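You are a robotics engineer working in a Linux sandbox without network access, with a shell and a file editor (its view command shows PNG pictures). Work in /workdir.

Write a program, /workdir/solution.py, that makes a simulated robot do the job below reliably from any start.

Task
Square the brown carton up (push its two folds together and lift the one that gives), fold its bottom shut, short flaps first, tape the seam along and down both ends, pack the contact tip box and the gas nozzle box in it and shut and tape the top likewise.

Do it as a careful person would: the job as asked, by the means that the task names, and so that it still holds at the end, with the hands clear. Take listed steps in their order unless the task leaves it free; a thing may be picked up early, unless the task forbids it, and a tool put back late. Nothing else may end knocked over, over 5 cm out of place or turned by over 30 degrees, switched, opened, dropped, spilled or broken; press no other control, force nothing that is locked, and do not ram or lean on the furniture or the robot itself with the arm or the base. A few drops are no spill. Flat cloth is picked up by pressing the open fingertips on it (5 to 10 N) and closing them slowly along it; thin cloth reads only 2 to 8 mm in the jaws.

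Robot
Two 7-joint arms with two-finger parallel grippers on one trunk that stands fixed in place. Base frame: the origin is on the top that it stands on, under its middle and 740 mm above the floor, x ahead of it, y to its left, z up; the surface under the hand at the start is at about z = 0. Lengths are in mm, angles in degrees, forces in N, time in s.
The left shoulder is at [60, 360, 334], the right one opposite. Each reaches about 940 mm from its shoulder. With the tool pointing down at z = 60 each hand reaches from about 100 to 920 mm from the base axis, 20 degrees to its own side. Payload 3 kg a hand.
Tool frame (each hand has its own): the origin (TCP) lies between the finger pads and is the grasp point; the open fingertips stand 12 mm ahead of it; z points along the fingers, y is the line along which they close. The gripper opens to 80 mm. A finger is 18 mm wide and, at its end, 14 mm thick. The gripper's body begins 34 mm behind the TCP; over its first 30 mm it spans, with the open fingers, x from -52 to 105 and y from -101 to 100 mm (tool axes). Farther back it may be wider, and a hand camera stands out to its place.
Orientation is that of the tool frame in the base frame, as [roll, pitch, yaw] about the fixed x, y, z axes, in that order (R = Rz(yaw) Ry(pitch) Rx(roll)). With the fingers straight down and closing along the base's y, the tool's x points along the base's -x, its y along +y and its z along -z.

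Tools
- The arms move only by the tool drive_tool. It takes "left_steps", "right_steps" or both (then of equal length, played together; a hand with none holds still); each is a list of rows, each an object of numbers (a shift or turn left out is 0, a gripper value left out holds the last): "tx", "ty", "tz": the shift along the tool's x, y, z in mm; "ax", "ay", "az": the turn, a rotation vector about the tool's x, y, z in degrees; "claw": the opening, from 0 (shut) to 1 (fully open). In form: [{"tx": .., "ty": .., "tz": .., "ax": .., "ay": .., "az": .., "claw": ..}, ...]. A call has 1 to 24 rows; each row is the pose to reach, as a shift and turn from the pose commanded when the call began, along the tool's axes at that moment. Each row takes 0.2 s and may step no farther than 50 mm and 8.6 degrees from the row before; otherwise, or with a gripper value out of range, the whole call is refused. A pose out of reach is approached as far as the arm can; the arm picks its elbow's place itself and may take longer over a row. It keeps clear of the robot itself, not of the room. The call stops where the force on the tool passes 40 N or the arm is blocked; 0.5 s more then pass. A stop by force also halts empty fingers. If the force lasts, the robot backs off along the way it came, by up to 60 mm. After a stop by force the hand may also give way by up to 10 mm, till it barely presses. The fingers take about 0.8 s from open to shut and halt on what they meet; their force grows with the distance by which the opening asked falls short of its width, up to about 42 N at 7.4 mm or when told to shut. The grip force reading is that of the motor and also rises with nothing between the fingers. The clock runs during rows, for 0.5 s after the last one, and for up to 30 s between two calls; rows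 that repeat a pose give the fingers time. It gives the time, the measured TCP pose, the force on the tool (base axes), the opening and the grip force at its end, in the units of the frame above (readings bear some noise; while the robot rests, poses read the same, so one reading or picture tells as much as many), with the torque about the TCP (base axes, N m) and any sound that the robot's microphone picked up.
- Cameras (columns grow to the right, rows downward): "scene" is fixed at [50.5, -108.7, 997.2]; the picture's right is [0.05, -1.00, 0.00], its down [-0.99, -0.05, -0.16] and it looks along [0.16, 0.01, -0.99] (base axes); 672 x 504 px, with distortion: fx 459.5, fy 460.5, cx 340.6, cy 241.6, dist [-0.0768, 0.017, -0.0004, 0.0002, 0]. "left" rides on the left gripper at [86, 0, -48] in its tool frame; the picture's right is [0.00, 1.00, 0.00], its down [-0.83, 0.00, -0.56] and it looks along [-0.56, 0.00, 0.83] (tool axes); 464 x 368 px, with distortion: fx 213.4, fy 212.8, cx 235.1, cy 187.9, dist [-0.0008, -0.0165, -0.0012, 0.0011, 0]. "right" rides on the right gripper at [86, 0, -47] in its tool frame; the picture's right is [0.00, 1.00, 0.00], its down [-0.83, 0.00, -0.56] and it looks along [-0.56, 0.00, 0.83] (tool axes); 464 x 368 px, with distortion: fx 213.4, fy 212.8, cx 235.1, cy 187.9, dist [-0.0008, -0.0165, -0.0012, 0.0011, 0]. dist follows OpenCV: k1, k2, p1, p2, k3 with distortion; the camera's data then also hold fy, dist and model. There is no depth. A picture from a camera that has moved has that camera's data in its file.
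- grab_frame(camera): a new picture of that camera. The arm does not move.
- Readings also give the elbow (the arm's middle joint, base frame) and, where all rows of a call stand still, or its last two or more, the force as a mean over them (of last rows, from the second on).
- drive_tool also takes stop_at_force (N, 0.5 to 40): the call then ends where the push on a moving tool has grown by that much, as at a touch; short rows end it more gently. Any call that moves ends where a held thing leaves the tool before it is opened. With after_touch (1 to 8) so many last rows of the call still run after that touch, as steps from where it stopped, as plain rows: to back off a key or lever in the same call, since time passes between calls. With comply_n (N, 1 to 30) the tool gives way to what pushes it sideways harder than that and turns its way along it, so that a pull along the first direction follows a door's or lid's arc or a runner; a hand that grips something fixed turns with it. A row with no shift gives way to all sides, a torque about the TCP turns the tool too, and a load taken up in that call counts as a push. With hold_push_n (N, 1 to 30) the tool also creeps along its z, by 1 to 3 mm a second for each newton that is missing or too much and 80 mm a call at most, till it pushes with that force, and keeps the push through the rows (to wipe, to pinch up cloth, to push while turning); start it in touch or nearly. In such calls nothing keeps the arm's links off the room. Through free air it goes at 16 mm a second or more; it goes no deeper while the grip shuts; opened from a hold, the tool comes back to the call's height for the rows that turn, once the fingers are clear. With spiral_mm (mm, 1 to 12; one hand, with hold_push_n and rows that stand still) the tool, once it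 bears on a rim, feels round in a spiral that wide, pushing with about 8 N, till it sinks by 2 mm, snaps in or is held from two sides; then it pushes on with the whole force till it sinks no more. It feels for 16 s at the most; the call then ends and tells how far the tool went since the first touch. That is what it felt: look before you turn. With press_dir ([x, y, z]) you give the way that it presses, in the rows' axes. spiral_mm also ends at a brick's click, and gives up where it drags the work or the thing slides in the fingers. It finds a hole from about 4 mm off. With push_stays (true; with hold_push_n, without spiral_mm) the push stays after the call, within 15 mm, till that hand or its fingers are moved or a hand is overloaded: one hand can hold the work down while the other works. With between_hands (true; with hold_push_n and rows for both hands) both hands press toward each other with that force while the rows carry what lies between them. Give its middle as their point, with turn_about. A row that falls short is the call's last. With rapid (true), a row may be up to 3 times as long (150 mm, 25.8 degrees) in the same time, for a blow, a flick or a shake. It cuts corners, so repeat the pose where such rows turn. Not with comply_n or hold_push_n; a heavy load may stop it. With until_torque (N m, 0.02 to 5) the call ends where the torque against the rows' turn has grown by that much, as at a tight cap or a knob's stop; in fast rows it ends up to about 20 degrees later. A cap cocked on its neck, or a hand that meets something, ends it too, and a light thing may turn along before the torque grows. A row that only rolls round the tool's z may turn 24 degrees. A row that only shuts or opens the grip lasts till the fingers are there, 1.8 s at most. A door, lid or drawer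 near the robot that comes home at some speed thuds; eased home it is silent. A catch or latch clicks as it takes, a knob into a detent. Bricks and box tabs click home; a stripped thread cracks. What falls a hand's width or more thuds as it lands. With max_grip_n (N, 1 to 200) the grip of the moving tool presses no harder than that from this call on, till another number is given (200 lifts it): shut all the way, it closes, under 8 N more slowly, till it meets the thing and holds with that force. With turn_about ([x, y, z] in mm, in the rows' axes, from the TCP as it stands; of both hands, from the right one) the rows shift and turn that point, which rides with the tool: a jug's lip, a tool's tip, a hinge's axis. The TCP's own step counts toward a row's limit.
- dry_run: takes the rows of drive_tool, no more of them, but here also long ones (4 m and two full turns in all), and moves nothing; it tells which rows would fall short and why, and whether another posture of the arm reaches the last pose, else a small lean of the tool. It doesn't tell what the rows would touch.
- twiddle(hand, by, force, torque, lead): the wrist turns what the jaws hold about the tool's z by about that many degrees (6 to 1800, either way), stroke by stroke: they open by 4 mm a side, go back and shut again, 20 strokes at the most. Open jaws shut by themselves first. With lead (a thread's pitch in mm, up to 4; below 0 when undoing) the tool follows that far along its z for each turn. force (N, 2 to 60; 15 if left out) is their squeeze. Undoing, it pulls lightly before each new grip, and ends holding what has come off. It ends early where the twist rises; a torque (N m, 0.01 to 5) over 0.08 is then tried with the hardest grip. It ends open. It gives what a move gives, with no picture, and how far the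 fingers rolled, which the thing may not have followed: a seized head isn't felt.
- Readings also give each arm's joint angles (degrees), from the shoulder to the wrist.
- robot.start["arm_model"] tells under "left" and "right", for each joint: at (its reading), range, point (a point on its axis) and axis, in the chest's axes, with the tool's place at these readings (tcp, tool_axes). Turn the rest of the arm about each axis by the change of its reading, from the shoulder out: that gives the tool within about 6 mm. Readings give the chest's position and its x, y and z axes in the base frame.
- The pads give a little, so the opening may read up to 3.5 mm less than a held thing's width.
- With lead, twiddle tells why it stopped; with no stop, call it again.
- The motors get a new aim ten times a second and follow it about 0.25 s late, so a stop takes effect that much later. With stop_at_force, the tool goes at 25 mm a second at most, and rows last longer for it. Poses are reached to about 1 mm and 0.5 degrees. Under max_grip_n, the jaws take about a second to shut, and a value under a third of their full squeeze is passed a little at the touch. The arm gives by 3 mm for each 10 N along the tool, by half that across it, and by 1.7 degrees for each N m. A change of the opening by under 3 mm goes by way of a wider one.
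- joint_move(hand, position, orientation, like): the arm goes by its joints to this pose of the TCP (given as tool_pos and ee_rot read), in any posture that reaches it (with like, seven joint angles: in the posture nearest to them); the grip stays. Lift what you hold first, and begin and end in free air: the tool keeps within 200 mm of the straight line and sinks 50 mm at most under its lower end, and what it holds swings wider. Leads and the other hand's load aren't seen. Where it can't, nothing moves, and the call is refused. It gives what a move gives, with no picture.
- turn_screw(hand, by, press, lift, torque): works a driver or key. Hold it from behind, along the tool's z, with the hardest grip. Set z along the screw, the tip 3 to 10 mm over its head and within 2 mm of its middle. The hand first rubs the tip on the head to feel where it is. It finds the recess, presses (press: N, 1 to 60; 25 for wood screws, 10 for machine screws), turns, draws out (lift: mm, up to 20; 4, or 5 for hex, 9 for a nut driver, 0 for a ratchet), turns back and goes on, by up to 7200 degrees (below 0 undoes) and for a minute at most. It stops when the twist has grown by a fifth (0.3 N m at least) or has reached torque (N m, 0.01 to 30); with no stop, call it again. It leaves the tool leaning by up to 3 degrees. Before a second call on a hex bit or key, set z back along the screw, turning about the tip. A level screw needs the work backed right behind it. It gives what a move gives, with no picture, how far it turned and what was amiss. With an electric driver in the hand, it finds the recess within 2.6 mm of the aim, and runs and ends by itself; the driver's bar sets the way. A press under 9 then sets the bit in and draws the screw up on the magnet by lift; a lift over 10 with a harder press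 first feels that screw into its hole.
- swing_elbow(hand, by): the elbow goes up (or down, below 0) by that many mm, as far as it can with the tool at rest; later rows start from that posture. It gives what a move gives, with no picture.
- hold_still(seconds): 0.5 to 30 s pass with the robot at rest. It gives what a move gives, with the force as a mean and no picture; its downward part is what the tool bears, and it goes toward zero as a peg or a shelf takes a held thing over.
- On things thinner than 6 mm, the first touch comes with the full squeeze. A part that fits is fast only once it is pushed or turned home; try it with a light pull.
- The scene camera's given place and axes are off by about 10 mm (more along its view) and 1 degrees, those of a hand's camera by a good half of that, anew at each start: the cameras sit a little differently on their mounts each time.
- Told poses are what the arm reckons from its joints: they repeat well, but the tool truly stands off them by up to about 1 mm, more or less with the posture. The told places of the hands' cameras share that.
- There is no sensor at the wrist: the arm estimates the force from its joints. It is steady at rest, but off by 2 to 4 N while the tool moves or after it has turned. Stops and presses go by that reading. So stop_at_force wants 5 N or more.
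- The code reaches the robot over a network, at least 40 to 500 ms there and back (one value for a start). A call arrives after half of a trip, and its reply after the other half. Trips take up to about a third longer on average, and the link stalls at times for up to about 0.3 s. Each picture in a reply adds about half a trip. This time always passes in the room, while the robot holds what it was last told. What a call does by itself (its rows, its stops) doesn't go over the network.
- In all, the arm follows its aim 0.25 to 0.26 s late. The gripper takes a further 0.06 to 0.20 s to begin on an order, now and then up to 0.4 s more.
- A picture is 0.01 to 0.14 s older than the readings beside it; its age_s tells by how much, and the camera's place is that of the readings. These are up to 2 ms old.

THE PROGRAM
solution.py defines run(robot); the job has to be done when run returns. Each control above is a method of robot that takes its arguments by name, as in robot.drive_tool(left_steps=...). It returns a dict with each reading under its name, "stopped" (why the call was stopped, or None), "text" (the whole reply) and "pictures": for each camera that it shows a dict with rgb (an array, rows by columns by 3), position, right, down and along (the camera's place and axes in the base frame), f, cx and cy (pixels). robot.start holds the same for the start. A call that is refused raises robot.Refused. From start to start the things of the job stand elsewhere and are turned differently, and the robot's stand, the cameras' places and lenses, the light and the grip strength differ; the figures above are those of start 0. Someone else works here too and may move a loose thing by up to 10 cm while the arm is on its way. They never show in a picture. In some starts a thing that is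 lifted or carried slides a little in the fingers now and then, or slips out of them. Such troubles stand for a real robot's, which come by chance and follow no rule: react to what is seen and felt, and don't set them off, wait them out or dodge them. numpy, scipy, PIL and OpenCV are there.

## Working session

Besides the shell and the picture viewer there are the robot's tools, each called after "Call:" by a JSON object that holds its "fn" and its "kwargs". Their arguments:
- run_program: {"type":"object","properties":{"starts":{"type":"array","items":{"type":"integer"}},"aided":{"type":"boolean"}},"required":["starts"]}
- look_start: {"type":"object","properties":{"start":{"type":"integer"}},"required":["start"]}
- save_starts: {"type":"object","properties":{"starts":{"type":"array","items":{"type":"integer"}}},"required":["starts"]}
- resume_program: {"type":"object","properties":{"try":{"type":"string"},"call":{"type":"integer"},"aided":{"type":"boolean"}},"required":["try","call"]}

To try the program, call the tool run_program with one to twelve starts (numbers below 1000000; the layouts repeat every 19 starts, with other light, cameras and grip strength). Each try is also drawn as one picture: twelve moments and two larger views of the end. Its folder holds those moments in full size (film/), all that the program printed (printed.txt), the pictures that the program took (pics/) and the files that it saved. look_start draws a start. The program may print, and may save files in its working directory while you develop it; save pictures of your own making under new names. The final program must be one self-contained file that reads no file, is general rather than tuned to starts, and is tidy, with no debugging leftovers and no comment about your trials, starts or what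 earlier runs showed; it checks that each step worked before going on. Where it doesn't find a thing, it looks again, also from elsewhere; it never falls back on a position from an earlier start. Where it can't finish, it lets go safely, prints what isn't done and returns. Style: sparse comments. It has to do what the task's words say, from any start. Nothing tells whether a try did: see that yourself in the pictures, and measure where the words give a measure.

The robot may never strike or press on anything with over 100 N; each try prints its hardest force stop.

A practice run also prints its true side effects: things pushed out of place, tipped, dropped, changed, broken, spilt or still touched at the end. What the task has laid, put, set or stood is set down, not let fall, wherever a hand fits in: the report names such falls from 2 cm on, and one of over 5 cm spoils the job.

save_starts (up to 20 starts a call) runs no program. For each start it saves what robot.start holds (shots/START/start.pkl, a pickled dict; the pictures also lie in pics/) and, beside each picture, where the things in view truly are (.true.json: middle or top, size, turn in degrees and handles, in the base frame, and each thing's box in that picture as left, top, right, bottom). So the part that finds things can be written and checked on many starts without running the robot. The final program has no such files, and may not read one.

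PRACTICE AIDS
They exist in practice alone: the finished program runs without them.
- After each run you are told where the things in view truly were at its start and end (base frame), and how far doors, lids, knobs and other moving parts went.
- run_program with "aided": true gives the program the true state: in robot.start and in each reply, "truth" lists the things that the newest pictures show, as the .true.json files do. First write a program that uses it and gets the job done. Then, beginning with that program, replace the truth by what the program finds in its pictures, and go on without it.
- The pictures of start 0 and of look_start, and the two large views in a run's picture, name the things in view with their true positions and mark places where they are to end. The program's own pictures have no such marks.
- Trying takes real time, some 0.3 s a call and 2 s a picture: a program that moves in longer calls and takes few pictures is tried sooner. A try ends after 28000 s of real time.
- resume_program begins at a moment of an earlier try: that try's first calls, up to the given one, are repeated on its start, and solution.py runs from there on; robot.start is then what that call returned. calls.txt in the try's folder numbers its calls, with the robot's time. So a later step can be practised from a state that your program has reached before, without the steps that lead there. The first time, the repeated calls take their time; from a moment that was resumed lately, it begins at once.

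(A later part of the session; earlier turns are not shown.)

View /workdir/runs/054_start2004/film.png

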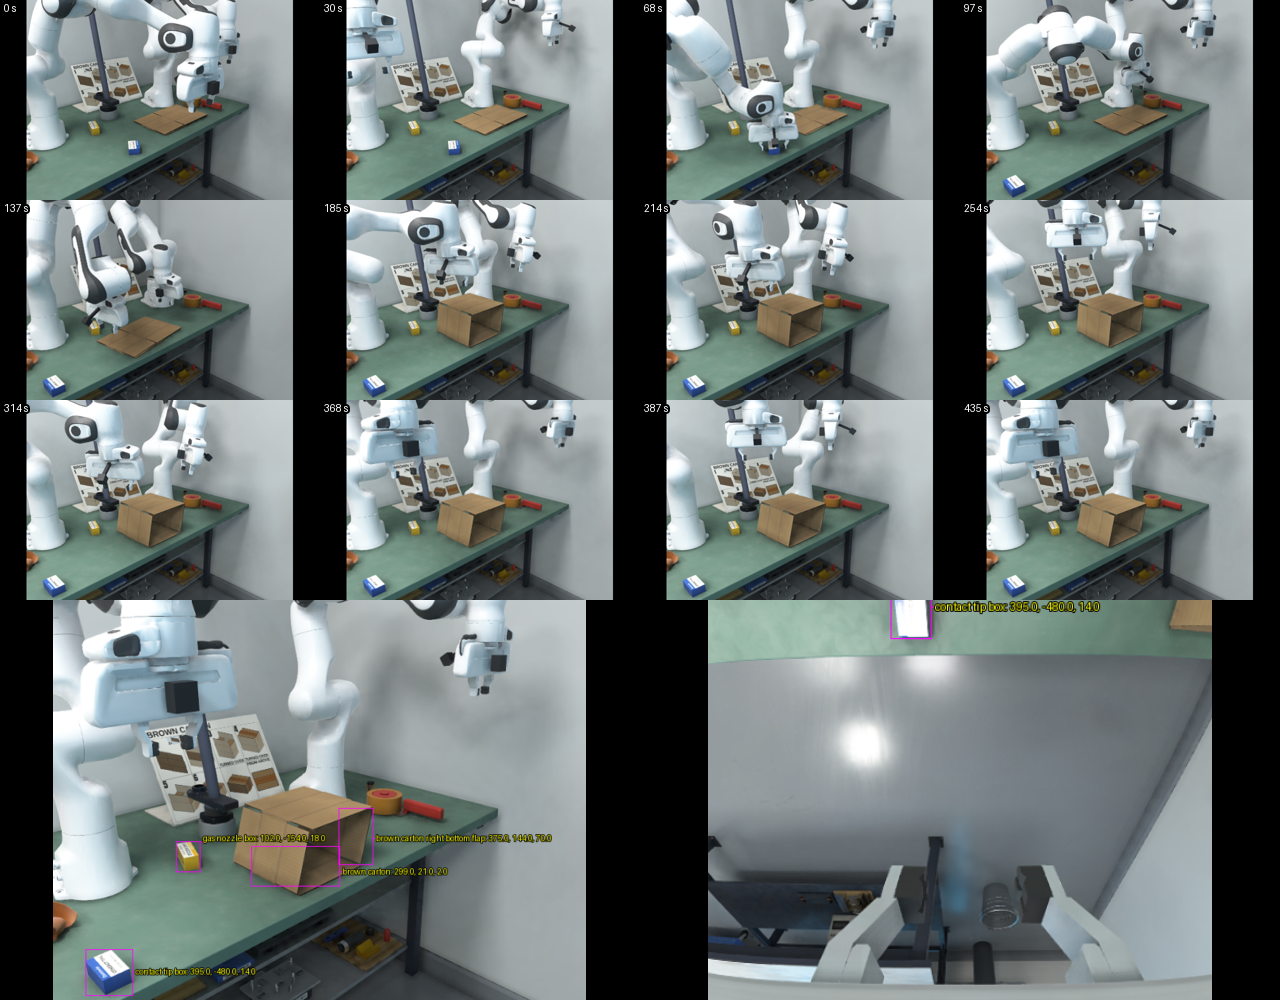

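View /workdir/runs/054_start2010/film.png

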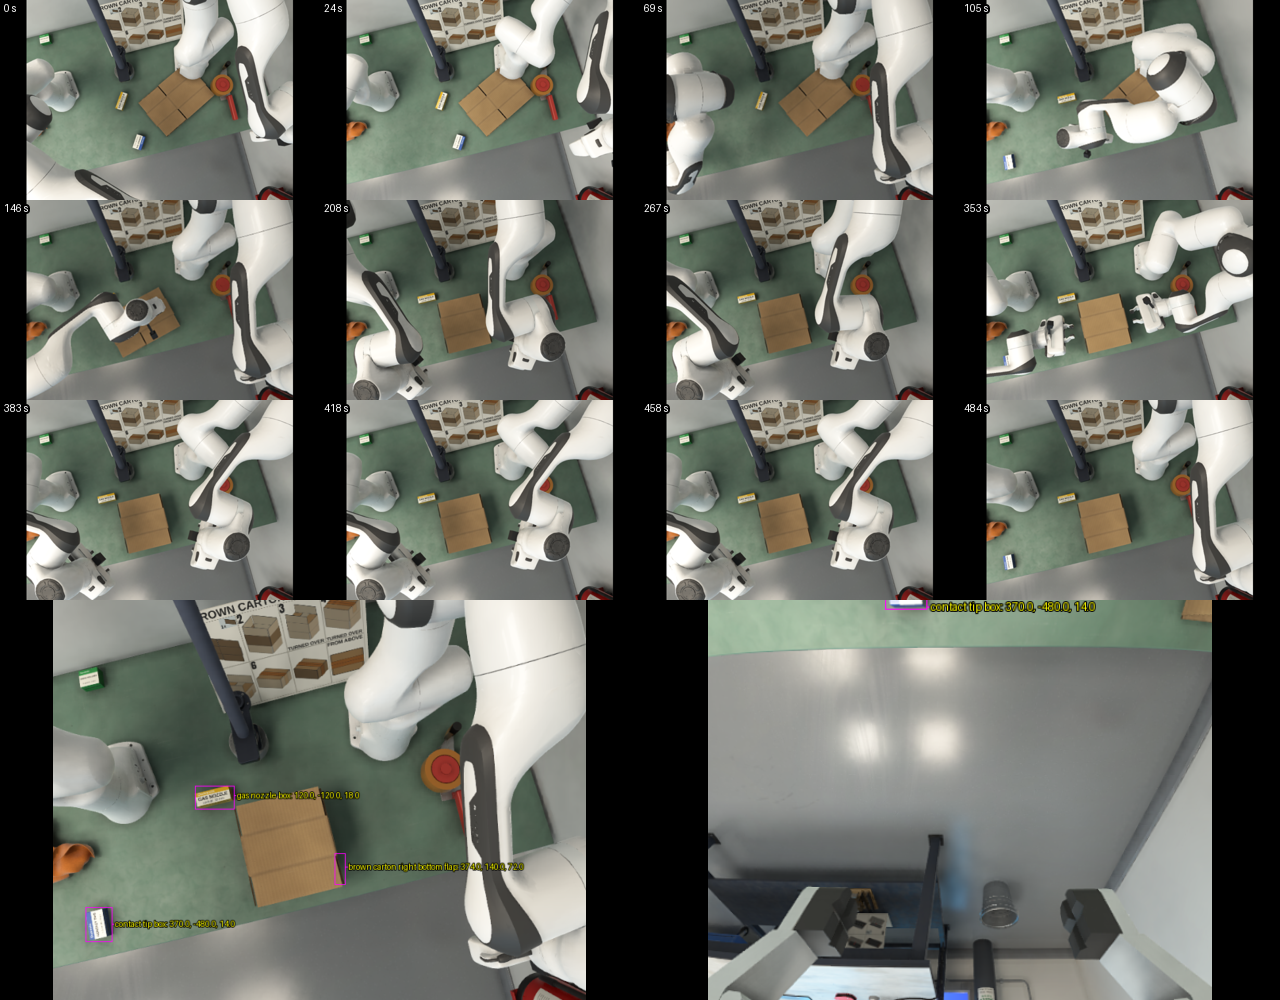

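```bash
cd /workdir && cat src/e_job.py
```

```text
# ---------------------------------------------------------------- the job

TIP = (0, 0, 12)
UPRIGHT = np.array([[-1, 0, 0, 0], [0, 0, 1, 0], [0, 1, 0, 0], [0, 0, 0, 1.]])
GUN_BALLS = np.array([(38, 10, 29, 60), (95, -30, 29, 36), (140, -48, 29, 30), (-90, -18, 29, 22), (-135, -18, 29, 22)], float)
TAIL = {'bottom up': 47, 'upright': 30}
OPENING = {GUN: 55, BOXES[0]: 71, BOXES[1]: 61}
SKEWS = [rz(t) for t in (0, 12, -12)], [rx(r) @ rz(t) for r in (0, 10, -10) for t in (0, 12, -12, 24, -24)]


def arc(angle, bite=None):
    """A flap's free edge (inward, up) from its crease, pressed in a little while it stands steep."""
    r = 71 - (np.interp(angle, [0, 45, 70], [4.5, 1, 0]) if bite is None else bite)
    return r * sin(angle) - 2 * cos(angle) * (angle > 0), r * cos(angle) + 2 * sin(angle)


def gun_at(F, x, z, lean):
    """The tape gun with its roller's middle at (x, z) over the seam, set to be drawn toward -x."""
    return F @ tr(x, 0, z) @ rz(180) @ UPRIGHT @ rz(-lean) @ tr(-141, 50, -29)


class Job(Eyes):
    def __init__(self, robot):
        super().__init__(robot)
        self.held, self.hold, self.home, self.packed = {}, {}, {}, set()
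        self.sink, self.trim, self.places = 0, np.zeros(3), {}

    @property
    def work(self):
        return self.places['upright' if self.stance == 'upright' else 'bottom up']

    def rest(self, arm):
        if np.abs(self.joints(arm) - REST).max() > 15:
            self.enter({arm: REST})

    def back_off(self):
        """Lifts hands that are close to something, after a move that went wrong."""
        for arm in ARMS:
            T = self.pose(arm)
            if T[2, 3] < 330 and self.clearance(arm, self.joints(arm), other=False) < 12:
                self.aim[arm] = T
                self.drive(**{arm: [T @ tr(0, 0, -25), raised(T @ tr(0, 0, -25), 80)]}, step=15)

    def still(self, name, *cameras):
        """A check: looks at a thing again, and tells whether it is about where it was."""
        def check():
            before = self.at[name]
            seen = self.spot(name, *cameras)
            same = all(np.less(gap(before, self.at[name]), (12, 6)))
            if same and name == CARTON:
                self.note(name, before)
            return same and (seen or name == CARTON)
        return check

    def settle(self, arm, depth):
        """A check: sets `sink` so that the hand, now bearing on something, is held back by that depth."""
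        def check():
            self.sink += np.clip(depth - self.lag(arm)[2], -4, 4)
            return True
        return check

    # ---- carrying

    def pick_script(self, name, arm, hold, skew):
        """The jaws may come at the thing askew; it turns square to them as they shut."""
        T, self.target = self.at[name] @ about(hold, skew) @ hold, name

        def gripped():
            self.held[arm], self.hold[arm] = name, hold
            if self.holding(arm):
                self.home.setdefault(name, self.at[name])
                del self.things[name]
                self.set_load(arm)
                return True
        return [{arm: T @ tr(0, 0, -62), 'claw': OPENING[name]}, self.still(name, arm), {arm: T @ tr(0, 0, -32), 'step': 15},
                {arm: T, 'step': 5}, {arm: T, 'claw': 0, 'dwell': 4}, gripped,
                {arm: raised(T, 20), 'step': 7}, {arm: raised(T, 62), 'step': 20}]

    def set_load(self, arm):
        name = self.held[arm]
        length, width, height = SIZE[name]
        B = GUN_BALLS if name == GUN else np.array([(s * length / 4, 0, height / 2, 28) for s in (1, -1)])
        sagged = [about(self.hold[arm], ry(-droop)) @ self.hold[arm] for droop in (0, self.sag(arm))]
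        self.load[arm] = np.vstack([np.c_[carry(inv(hold), B[:, :3]), B[:, 3]] for hold in sagged])

    def sag(self, arm):
        """How far the held thing could still tip in the fingers before its tail meets the hand."""
        return 28 - np.degrees(np.arcsin(self.hold[arm][0, 2]))

    def holding(self, arm):
        return 15 < self.width(arm) < (30 if self.held[arm] == GUN else 52)

    def release(self, arm, opening):
        self.grip(arm, opening, dwell=3)
        self.held.pop(arm, None)
        self.load[arm] = []

    def picks(self, name, arms, holds):
        arms = sorted(arms, key=lambda a: abs(np.linalg.norm((self.at[name][:3, 3] - shoulder(a))[:2]) - 480))
        return [(name, a, h, s) for h in holds for s in SKEWS[name == GUN] for a in arms]

    def take(self, name, arms, holds):
        """Picks a thing up with the best of these arms and holds."""
        for _ in range(5):
            for arm in ARMS:
                if np.linalg.norm(self.aim[arm][:3, 3] - self.at[name][:3, 3]) > 220 or arm not in arms:
                    self.rest(arm)
            done = self.perform(self.pick_script, self.picks(name, arms, holds), 7)
            if done and self.holding(done[1]):
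                self.lifted[done[1]] = self.joints(done[1])
                return done[1]
            for arm in list(self.held):
                self.release(arm, OPENING[name])
            if not self.spot(name, *ARMS):
                self.back_off()
                self.search(name)
        raise Trouble(f'could not pick up the {name}')

    def put_script(self, arm, spot):
        name, T = self.held.get(arm), spot @ self.hold[arm]

        def let_go():
            self.release(arm, self.width(arm) + 24)
            self.note(name, spot)
            return True
        return [{arm: raised(T, 62)}, lambda: self.check_hold(arm), {arm: raised(T, 18), 'step': 20},
                {arm: raised(T, -1), 'step': 4, 'stop_at_force': 12}, let_go, {arm: T @ tr(0, 0, -62), 'step': 20}]

    def check_hold(self, arm, most=(99, 99)):
        """Whether the hand still has its thing, and that has slipped no more than so much; notes how it lies."""
        if not self.holding(arm):
            return False
        before, now = self.hold[arm], self.spot_hold(arm, self.held[arm], self.hold[arm])
        if now is not None:
            self.hold[arm] = now
            self.set_load(arm)
        return all(np.less(gap(before, self.hold[arm]), most))

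    def put(self, arm, spots):
        """Sets the held thing down on the best of these spots, or finds it again if it was lost on the way."""
        name = self.held[arm]
        for _ in range(3):
            if self.check_hold(arm) and self.perform(self.put_script, [(arm, s) for s in spots], 9) or arm not in self.held:
                return
            if not self.holding(arm):
                break
        self.release(arm, 80)
        self.back_off()
        self.search(name)

    def box_holds(self, name):
        return [rz(yaw) @ down([x, 0, SIZE[name][2] - 9], 0, tilt)
                for x, tilt in ((0, 0), (0, 15), (0, -12), (15, 30), (20, 45)) for yaw in (0, 180)]

    def gun_holds(self):
        return [down([x, -17.4, 30], yaw, tilt) for x, yaw, tilt in
                ((-45, 180, 25), (-45, 180, 18), (-45, 180, 10), (-45, 180, 3), (-50, 180, -5), (-52, 0, 5), (-62, 0, 15))]

    # ---- making room

    def in_way(self, name, pose):
        """Whether a thing there would stand where the carton is drawn along or worked on."""
        corners = carry(pose, outline(name))
        sweep = [mix(self.at[CARTON], self.opening_place(), s) for s in np.linspace(.1, 1, 6)]
        return to_box(corners, tr(290, 55), [140, 405, 50]).min() < 0 or to_box(corners, self.work, [104, 74, 50]).min() < 85 or \
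            min(to_box(corners, T, [170, 117, 50]).min() for T in sweep) < 10

    def spare_spots(self, name, arms, xs, ys, yaws):
        """Vacant places out of the way, the roomiest and handiest first."""
        points, found = self.obstacles(name), []
        for spot in (place(x, y, yaw) for x in xs for y in ys for yaw in yaws):
            room = to_box(points, spot, np.array(SIZE[name]) / 2).min()
            if room > 30 and self.on_bench(spot[:3, 3], 60) and not self.in_way(name, spot):
                awkward = min(abs(np.linalg.norm(spot[:2, 3] - shoulder(a)[:2]) - 500) for a in arms)
                found.append((max(awkward, 120) / 3 - min(room, 75), spot))
        return [spot @ rz(turn) for _, spot in sorted(found, key=lambda f: f[0])[:14] for turn in (0, 180)]

    def shift(self, name, arms, holds, spots):
        """Moves a thing to one of the spots, with an arm and a hold that suit both ends of the way."""
        for arm in ARMS:
            self.rest(arm)
        found = []
        for hold, arm in ((h, a) for h in holds for a in arms):
            worth = self.select(self.pick_script, self.picks(name, [arm], [hold]), 9)[1]
            if worth > -2:
                ways = [(T @ hold,) for T in spots]
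                worth = min(worth, self.select(lambda T: [{arm: raised(T, 62)}, {arm: [T, T @ tr(0, 0, -62)]}], ways, 9)[1])
            found.append((worth - len(found) / len(arms) * .7, arm, hold))
            if worth > 6:
                break
        found.sort(key=lambda f: -f[0])
        best, arm, _ = found[0]
        self.put(self.take(name, [arm], [h for w, a, h in found if a == arm and w > best - 1.5]), spots)

    def plan_work(self):
        """Picks for each stance of the carton the place at which the left arm tapes it best."""
        strokes = ((155, -20, 108), (155, -20, 108), (112, -30, 122), (95, 20, 80), (-100, 10, 32), (-122, -15, 22), (-140, -40, 22))
        for stance in ('upright', 'bottom up'):
            found = []
            for x in np.minimum((288, 276, 264), self.edge - 82):
                y = 120 + (x - 264) / 2
                F = place(x + 6, y - 6, 90) @ tr(0, 0, RIM[stance])
                rows = rows_of({'left': [gun_at(F, *s) @ self.gun_holds()[0] for s in strokes]}, 30, 9)['left']
                found.append((min(8, max(self.options('left', rows, False)[0], default=-99)) + x / 12, x, y))
            self.places[stance] = place(*max(found)[1:], 90)

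    def clear_bench(self):
        for name in sorted(BOXES, key=lambda n: -self.at[n][0, 3]):
            for _ in range(3):
                if self.in_way(name, self.at[name]):
                    spots = self.spare_spots(name, ARMS, range(95, 601, 25), range(-480, 481, 40), (0, 90))
                    self.shift(name, ARMS, self.box_holds(name), spots)

    def pass_gun(self):
        """Brings a tape gun that lies on the right to where the left hand can take it."""
        for _ in range(3):
            if self.at[GUN][1, 3] > 0:
                return
            spots = self.spare_spots(GUN, ['right'], range(400, 601, 20), range(220, 441, 20), (90, 70, 110))
            self.shift(GUN, ['right'], self.gun_holds(), spots)
        raise Trouble('could not bring the tape gun over')

    def return_gun(self):
        home = self.home[GUN]
        for _ in range(4):
            self.spot(GUN, *CAMERAS)
            if all(np.less(gap(self.at[GUN], home), (44, 25))):
                return
            self.shift(GUN, ['left' if home[1, 3] > 0 else 'right'], self.gun_holds(), self.near(home))
        raise Trouble('could not put the tape gun back')

    @staticmethod
    def near(T):
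        return [T] + [T @ place(r * cos(a), r * sin(a), turn) for r, turns in ((18, (0,)), (36, (0,)), (28, (16, -16)))
                      for turn in turns for a in (90, -90, 45, -45, 0, 180)]

    # ---- squaring

    def opening_place(self):
        side = np.sign(heading(self.at[CARTON]))
        return place(min(297, self.edge - 65), -25 * side, 99 * side)

    def drag_way(self, goal):
        """The way for the flat carton that keeps it farthest from everything else."""
        start, points = self.at[CARTON], self.obstacles(CARTON)
        room = lambda T: to_box(points, T, [170, 117, 500]).clip(None, 25)
        had = np.minimum(room(start), room(goal))
        best = (np.inf, None)
        for k in range(60):
            via = mix(start, goal, self.rng.uniform(.2, .8)) @ place(*self.rng.normal(0, [1.5 * k, 1.5 * k, k / 2]))
            way = [mix(a, b, s) for a, b in ((start, via), (via, goal)) for s in np.linspace(.2, 1, 5)]
            cost = max((had - room(T)).max() for T in way) + (gap(start, via)[0] + gap(via, goal)[0]) / 15
            if cost < best[0] and self.on_bench(via[:3, 3], 50):
                best = (cost, via)
        return [T for T in (best[1], goal) if T is not None]

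    def drag_script(self, way, arm, x, y, yaw):
        at = lambda T, z: T @ tr(x, y, z - self.sink) @ ry(-2 * (x < -30)) @ down([0, 0, 0], yaw, 0, TIP)
        start, self.target = self.at[CARTON], CARTON
        way = [mix(a, b, s) for a, b in zip([start] + way, way) for s in (.5, 1)]
        return [{arm: at(start, 150), 'claw': 80}, self.still(CARTON, arm, 'scene'), {arm: at(start, 28), 'step': 25},
                {arm: at(start, 11), 'step': 4}, self.settle(arm, 3), {arm: at(start, 11)}, self.settle(arm, 3),
                {arm: [at(T, 11) for T in way], 'step': 10, 'turn': 3}, {arm: at(way[-1], 130), 'step': 25}]

    def tube_places(self):
        side = np.sign(heading(self.at[CARTON]))
        return [(place(self.opening_place()[0, 3], y * side, 90 * side),) for y in (45, 25)]

    def fetch_carton(self):
        """Draws the flat carton to where both hands can square it."""
        for k in range(6):
            goal = self.opening_place()
            miss = np.abs(self.at[CARTON][:2, 3] - goal[:2, 3])
            if miss[0] < 12 and miss[1] < 30 and gap(goal, self.at[CARTON])[1] < 6:
                if self.select(self.square_script, self.tube_places(), 3)[1] > 2.5 - k:
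                    return
            self.sink, way = 0, self.drag_way(goal)
            arms = sorted(ARMS, key=lambda a: SIDE[a] * self.at[CARTON][1, 3])
            self.rest(arms[1])
            variants = [(way, arms[0], x, y, yaw) for y in (0, 40, -40) for x in (30, 70, -80, 110, -110)
                        for yaw in (90, -90, 45, -45, 135, -135, 0, 180)]
            if self.perform(self.drag_script, variants):
                self.note(CARTON, goal)
            self.watch()
        raise Trouble('could not draw the flat carton to the middle')

    def square_script(self, tube):
        """One hand stops a fold while the other presses the far fold toward it and carries it up and over."""
        flat, self.target = self.at[CARTON] @ tr(-70), CARTON
        lifter = 'left' if heading(flat) > 0 else 'right'
        stopper = OTHER[lifter]
        far = lambda C, x, z: C @ down([x, 0, z], 180, 8, (-9, 0, 12))
        near = lambda C, x, z, tilt=3: C @ down([x, 0, z + 18 * sin(tilt)], 0, -tilt, (-9, 0, 12))
        over = lambda a, dz=0: far(tube, 98.5 + 140 * cos(a), dz + 2 + 139 * sin(a))
        swing = []
        for a, squeeze, tilt, z in ((2, 19, 3, 2), (6, 19, 3, 2), (12, 16, 3, 2), (20, 12, 3, 2.5), (30, 9, 5, 3), (45, 7, 10, 3.5),
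                                    (60, 5, 17, 3.5), (72, 4, 24, 4), (84, 3, 33, 7), (96, 2, 38, 11)):
            C = mix(flat, tube, min(1, 1 - cos(a)))
            swing.append({lifter: far(C, 98.5 + 140 * cos(a) + 2 * sin(a) - squeeze / 2, 2 + 139 * sin(a)),
< truncated lines 300-309 >
...'step': 8}]

    def square(self):
        for _ in range(4):
            if self.stance != 'flat':
                return
            self.fetch_carton()
            flat, side = self.at[CARTON], np.sign(heading(self.at[CARTON]))
            done = self.perform(self.square_script, self.tube_places())
            if done:
                self.bottom = -side
                self.watch(('lying', place(*done[0][:2, 3], 90)), ('flat', flat))
            else:
                self.back_off()
                self.watch()
        raise Trouble('could not square the carton')

    # ---- turning over

    def roll_script(self, goal, angle, grip, roll, lean):
        """Both hands take the carton by its ends and carry it to the goal, rolling it about its length."""
        shares, self.target = np.linspace(0, 1, 1 + int(abs(angle)) // 15), CARTON
        a = abs(angle) * shares
        if angle == 180:
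            high = np.maximum(74 * sin(a) + np.maximum(116 * cos(a), -50 * cos(a)), np.interp(a, [0, 90, 130, 180], [0, 118, 100, 0]))
        else:
            high = 74 * cos(a) + 116 * sin(a)
        high[1:-1] += 12

        def hand(arm, i, out):
            s, turn = shares[i], angle * shares[i]
            T = tr(30 * sin(180 * s), 0, high[i]) @ mix(self.at[CARTON], goal, s) @ rx(turn) @ tr(0, 0, grip) @ rx(roll)
            tilt = -15 * cos(roll + turn) - lean * sin(roll + turn)
            return T @ rz(90 - 90 * SIDE[arm]) @ tr(104 + out + 9 * abs(sin(tilt))) @ ry(tilt - 90) @ tr(0, 0, -12)
        hands = lambda rows, out, **more: dict({arm: [hand(arm, i, out) for i in rows] for arm in ARMS}, **more)
        return [dict({arm: hand(arm, 0, 35) for arm in ARMS}, claw=40), self.still(CARTON, 'scene'), hands([0], 6, step=20),
                hands([0], -3.5, step=3), hands(range(1, len(a) - 1), -3.5, step=15, turn=5),
                hands([-1], -3.5, step=6, turn=3), hands([-1], 4, step=4), hands([-1], 35, step=20)]

    def slide_script(self, arm, x, yaw):
        """Presses on both long flaps and slides the carton back to the work place."""
        start, self.target = self.at[CARTON], CARTON
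        at = lambda T, z: T @ down([x, 0, RIM[self.stance] + z], yaw, 0, TIP)
        via = tr(0, -min(60, 4 * gap(start, self.work)[1])) @ mix(start, self.work, .6)
        return [{arm: at(start, 100), 'claw': 80}, {arm: at(start, 55), 'step': 20}, {arm: at(start, 14), 'step': 8},
                {arm: at(start, -1), 'step': 4}, {arm: [at(via, -1), at(self.work, -1)], 'step': 8, 'turn': 2},
                {arm: [at(self.work, 40), at(self.work, 100)], 'step': 15}]

    def centre(self, off):
        """Brings the carton back to the work place if it is more than that far from it."""
        for _ in range(3):
            if any(np.greater(gap(self.at[CARTON], self.work), (off, off / 3))):
                self.rest('left')
                if self.perform(self.slide_script, [('right', x, yaw) for x in (0, -40, 40) for yaw in (0, 180)]):
                    self.note(CARTON, self.work)
                self.watch()

    def turn_over(self, stance):
        angle = 90 * self.bottom if self.stance == 'lying' else 180
        grip, rolls = {-90: (40, (-30, -20)), 90: (35, (-135, -125)), 180: (-13, (-165, -180))}[angle]
        variants = [(self.places[stance], angle, grip, roll, lean) for roll in rolls for lean in (15, 25)]
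        for off in (12, 5, 5, 5):
            if self.stance == stance:
                return
            if angle == 180:
                self.centre(off)
            if self.perform(self.roll_script, variants):
                self.watch((stance, self.places[stance]), (self.stance, self.at[CARTON]))
                if angle == 180 and self.tape_runs('bottom up').min() > 0:
                    self.suppose('bottom up', self.at[CARTON])
            else:
                self.watch()
        raise Trouble('could not turn the carton over')

    # ---- flaps

    def rim(self):
        self.target = CARTON
        return self.at[CARTON] @ tr(0, 0, RIM[self.stance])

    def short_script(self, end, arm, side):
        def at(*a):
            inward, up = arc(*a)
            return self.rim() @ down([end * (102 - inward), side * 33, up - 4], -90 * side, 0, TIP)
        return [{arm: at(0, -35), 'claw': 0}, self.still(CARTON, OTHER[arm], 'scene'), {arm: at(0, -3), 'step': 20}, {arm: at(0), 'step': 3},
                {arm: [at(a) for a in (10, 20, 30, 45, 60, 75, 90, 104)], 'step': 7},
                {arm: [at(80, 0), at(55, -5), at(35, -55)], 'step': 15}]

    def long_pose(self, side, x, tilts, angle, bite=None, out=0):
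        inward, up = arc(angle, bite)
        tilt = np.interp(angle, [0, 52, 90], tilts)
        return self.rim() @ down([x, side * (72 - inward + out), up + 3 * sin(tilt)], -90 * side, -tilt, TIP)

    def first_long_script(self, side, arm):
        """One hand keeps both short flaps down till the long flap that the other folds has caught them."""
        holder = OTHER[arm]
        hold = lambda z, x=0: self.rim() @ down([x * SIDE[holder], -side * 37, z], 90 * side, 0, TIP)
        at = lambda *a: self.long_pose(side, 55 * SIDE[arm], (22, 55, 25), *a)
        return [{holder: hold(105), arm: at(0, -40, 70), 'claw': {holder: 80, arm: 0}}, self.still(CARTON, 'scene'),
                {holder: hold(45), 'step': 20}, {holder: hold(-2), 'step': 6},
                {arm: [at(0, -20), at(0, -3)], 'step': 20}, {arm: at(0), 'step': 3},
                {arm: [at(a) for a in (10, 20, 30, 41, 52)], 'step': 5},
                {holder: [hold(105), hold(130, 190)], 'step': 25},
                {arm: [at(a) for a in (62, 75, 90)], 'step': 7},
                {arm: [at(70, 0), at(45, -5), at(25, -50)], 'step': 15}]

    def second_long_script(self, side, arm, tilt):
        at = lambda *a: self.long_pose(side, 0, (tilt,) * 3, *a)
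        return [{arm: at(0, -35), 'claw': 0}, self.still(CARTON, OTHER[arm], 'scene'), {arm: at(0, -3), 'step': 20}, {arm: at(0), 'step': 3},
                {arm: [at(a) for a in (10, 20, 30, 45, 60, 75, 90)], 'step': 7},
                {arm: [at(70, 0), at(45, -5), at(25, -50)], 'step': 15}]

    def fold(self):
        """Creases the flaps, each till it stays bent: the short ones, then the long ones."""
        tries = np.zeros(4)
        for _ in range(12):
            f = self.flaps
            if f.min() > 0:
                return
            k = f.argmin()
            if k < 2:
                done = self.perform(self.short_script, [(1 - 2 * k, a, s) for a in ('right', 'left') for s in (-1, 1)])
            elif f[2:].max() == 0:
                done = self.perform(self.first_long_script, [(s, a) for s in (-1, 1) for a in ARMS])
                k += bool(done) and done[0] < 0
            else:
                done = self.perform(self.second_long_script, [(5 - 2 * k, a, t) for a in ('right', 'left') for t in (10, 25)])
            if done:
                f[k], tries[k] = 60 if k < 2 else 40, tries[k] + 1
            else:
                self.back_off()
            self.watch()
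            if tries[k] < 3 and self.flap_angles()[k] < 15:
                f[k] = 0
        raise Trouble('could not fold the flaps')

    # ---- taping

    def feel(self, axis, sign, depth):
        """A check: shifts the roller's way so that it is held back by that depth where it bears now."""
        def check():
            roller = carry(inv(self.hold['left']), ROLLER)
            held = (carry(self.pose('left'), roller) - carry(self.aim['left'], roller)) @ self.rim()[:3, axis]
            self.trim[axis] += sign * np.clip(sign * held - depth, -5, 5)
            return self.holding('left')
        return check

    def untrim(self):
        self.trim[:] = 0
        return True

    def listen(self):
        """A check: the roller is to press harder unless the tape has been heard to come off its roll."""
        self.sink += 1.5 * ('rip' not in self.heard)
        return True

    def tape_script(self, x, tilt, lean):
        """The left hand draws the gun up one end, along the seam and down the other; the right holds the carton.

        The roller would catch on the carton's edges, so it rounds them clear and is pressed on anew behind each."""
        F, wall, tail = self.rim(), 111.5 - self.sink, TAIL[self.stance]
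        gun = lambda *a: gun_at(F @ tr(self.trim), *a) @ self.hold['left']
        seam = lambda x, z: F @ down([x, 0, z + 4.5], 0, -tilt, TIP)
        flap = lambda y, z: F @ down([x, y, z + 7], 90, 52, TIP)
        aside = lambda x, y, back, yaw, lean: F @ tr(x, y, 38) @ ry(-back) @ down([0, 0, 0], yaw, lean, TIP)
        check = lambda: self.check_hold('left', (25, 14))
        first, top, last = self.feel(0, 1, np.interp(lean, (110, 140), (5.6, 3.2))), self.feel(2, 1, 3), self.feel(0, -1, 2.8)
        start, end = {'left': gun(wall, 6 - tail, lean), 'step': 3}, {'left': gun(-114, -15, 22), 'step': 3}
        return [{'left': gun(155, 20 - tail, 108), 'right': seam(-45, 100)}, lambda: self.check_hold('left', (14, 8)),
                self.still(CARTON, 'scene'), {'right': seam(-45, 55), 'step': 20, 'claw': 80},
                {'right': seam(-45, 22), 'step': 8}, {'right': seam(-45, 8), 'step': 4, 'claw': 56},
                {'right': seam(-45, -4), 'step': 3, 'claw': 40}, {'left': gun(124, 6 - tail, lean), 'step': 12, 'turn': 6},
                start, first, start, first, start, self.listen, start, self.listen, start, {'left': gun(wall, 9, lean), 'step': 4},
                {'left': [gun(wall, 22, lean), gun(95, 20, 80)], 'step': 7, 'turn': 6}, self.untrim,
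                {'left': gun(94, 11.5, 80), 'step': 3}, top, {'left': gun(70, 11.5, 80), 'step': 6},
                {'right': [seam(-50, 12), aside(-75, 10, 35, 10, 5), aside(-85, 40, 25, 80, 25), flap(57, 35)], 'step': 20},
                {'right': flap(57, 10), 'step': 12, 'claw': 80}, {'right': flap(57, -4), 'step': 4}, check,
                {'left': [gun(30, 11, 70), gun(-100, 9.5, 32), gun(-122, 7, 22)], 'step': 8, 'turn': 3}, check, self.untrim,
                {'left': gun(-122, -15, 22), 'step': 7}, end, last, end, last, end, last, end,
                {'left': gun(-113.5, -4 - tail, 22), 'step': 4},
                {'left': gun(-140, -tail, 22), 'step': 6}, {'left': gun(-150, 50, 50), 'step': 20},
                {'left': [gun(-60, 45, 45), gun(70, 35, 78), gun(155, 20, 100)], 'step': 20, 'turn': 6}, {'right': flap(70, 80), 'step': 20}]

    def lay_tape(self):
        """One pass of the gun, planned anew if the gun has sagged in the fingers or the carton has moved."""
        variants = [(x, tilt, lean) for lean in (135, 122, 110) for x, tilt in ((-10, 27), (10, 35))]
        grasp = self.hold['left']
        for _ in range(3):
            self.trim, self.sink, self.heard = np.zeros(3), 0, ''
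            if not self.check_hold('left') or any(np.greater(gap(grasp, self.hold['left']), (16, 10))):
                return
            if self.perform(self.tape_script, variants, 7):
                self.flaps[:] = 90
                return
            if self.aim['right'][2, 3] < RIM[self.stance] + 60:
                return

    def tape(self):
        for _ in range(6):
            self.centre(12)
            self.take(GUN, ['left'], self.gun_holds()[:2])
            origin, home = self.at[GUN], self.home[GUN]
            if home[1, 3] > 0:
                origin = home if self.stance == 'upright' else tr(0, max(0, self.work[1, 3] + 370 - home[1, 3])) @ home
            self.attempt(self.lay_tape)
            self.back_off()
            self.put('left', self.near(origin))
            self.watch()
            if self.tape_runs(self.stance).min() > 28:
                return
        raise Trouble('could not tape the seam')

    # ---- packing

    def pack_script(self, arm, x, yaw):
        T = self.rim() @ down([x, 0, 0], yaw)
        return [{arm: raised(T, 125)}, lambda: self.check_hold(arm), self.still(CARTON, 'scene'), {arm: raised(T, 45), 'step': 12},
                lambda: self.release(arm, self.width(arm) + 14) or True, {arm: raised(T, 125), 'step': 20}]

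    def pack(self):
        for name, x in zip(BOXES * 4, (-40, 40) * 4):
            if name in self.packed:
                continue
            arm = self.take(name, ARMS, self.box_holds(name))
            self.rest(OTHER[arm])
            for _ in range(3):
                if arm in self.held and self.holding(arm):
                    self.perform(self.pack_script, [(arm, x, yaw) for yaw in (90, -90)])
            if arm in self.held and self.holding(arm):
                raise Trouble(f'could not bring the {name} to the carton')
            self.release(arm, 80)
            if self.in_carton(name, self.look(arm, 'scene')) or not self.search(name, False) or gap(self.at[name], self.at[CARTON])[0] < 95:
                self.packed.add(name)
                self.things.pop(name, None)
        self.watch()
        if len(self.packed) < len(BOXES):
            raise Trouble('could not pack the boxes')

    # ---- the whole job

    def steps(self):
        return [('find the things', self.survey), ('choose the work place', self.plan_work),
                ('bring the tape gun over', self.pass_gun), ('make room', self.clear_bench), ('square the carton', self.square),
                ('stand it bottom up', lambda: self.turn_over('bottom up')), ('fold the bottom', self.fold), ('tape the bottom', self.tape),
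                ('stand it upright', lambda: self.turn_over('upright')), ('pack the boxes', self.pack),
                ('fold the top', self.fold), ('tape the top', self.tape), ('put the tape gun back', self.return_gun)]

    def withdraw(self):
        """Sets down what the hands hold, where it was taken from, and takes them clear."""
        self.back_off()
        for arm, name in list(self.held.items()):
            self.put(arm, self.near(self.at[name]))
        for arm in ARMS:
            self.rest(arm)

    def attempt(self, *actions):
        """What went wrong in these actions, or None."""
        try:
            for action in actions:
                action()
        except (Trouble, self.robot.Refused) as trouble:
            return trouble

    def do_all(self):
        steps = self.steps()
        for k, (_, step) in enumerate(steps):
            trouble = self.attempt(step)
            for _ in range(2):
                trouble = trouble and self.attempt(self.withdraw, *[self.watch] * (k > 0), step)
            if trouble:
                print(f'Stopped: {trouble}. Not done: ' + ', '.join(name for name, _ in steps[k:]) + '.')
                if GUN in self.home and GUN not in self.held.values():
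                    self.attempt(self.return_gun)
                break
        else:
            print('The carton is squared, packed, and taped at the bottom and the top.')
        self.attempt(self.withdraw)


def run(robot):
    Job(robot).do_all()
```

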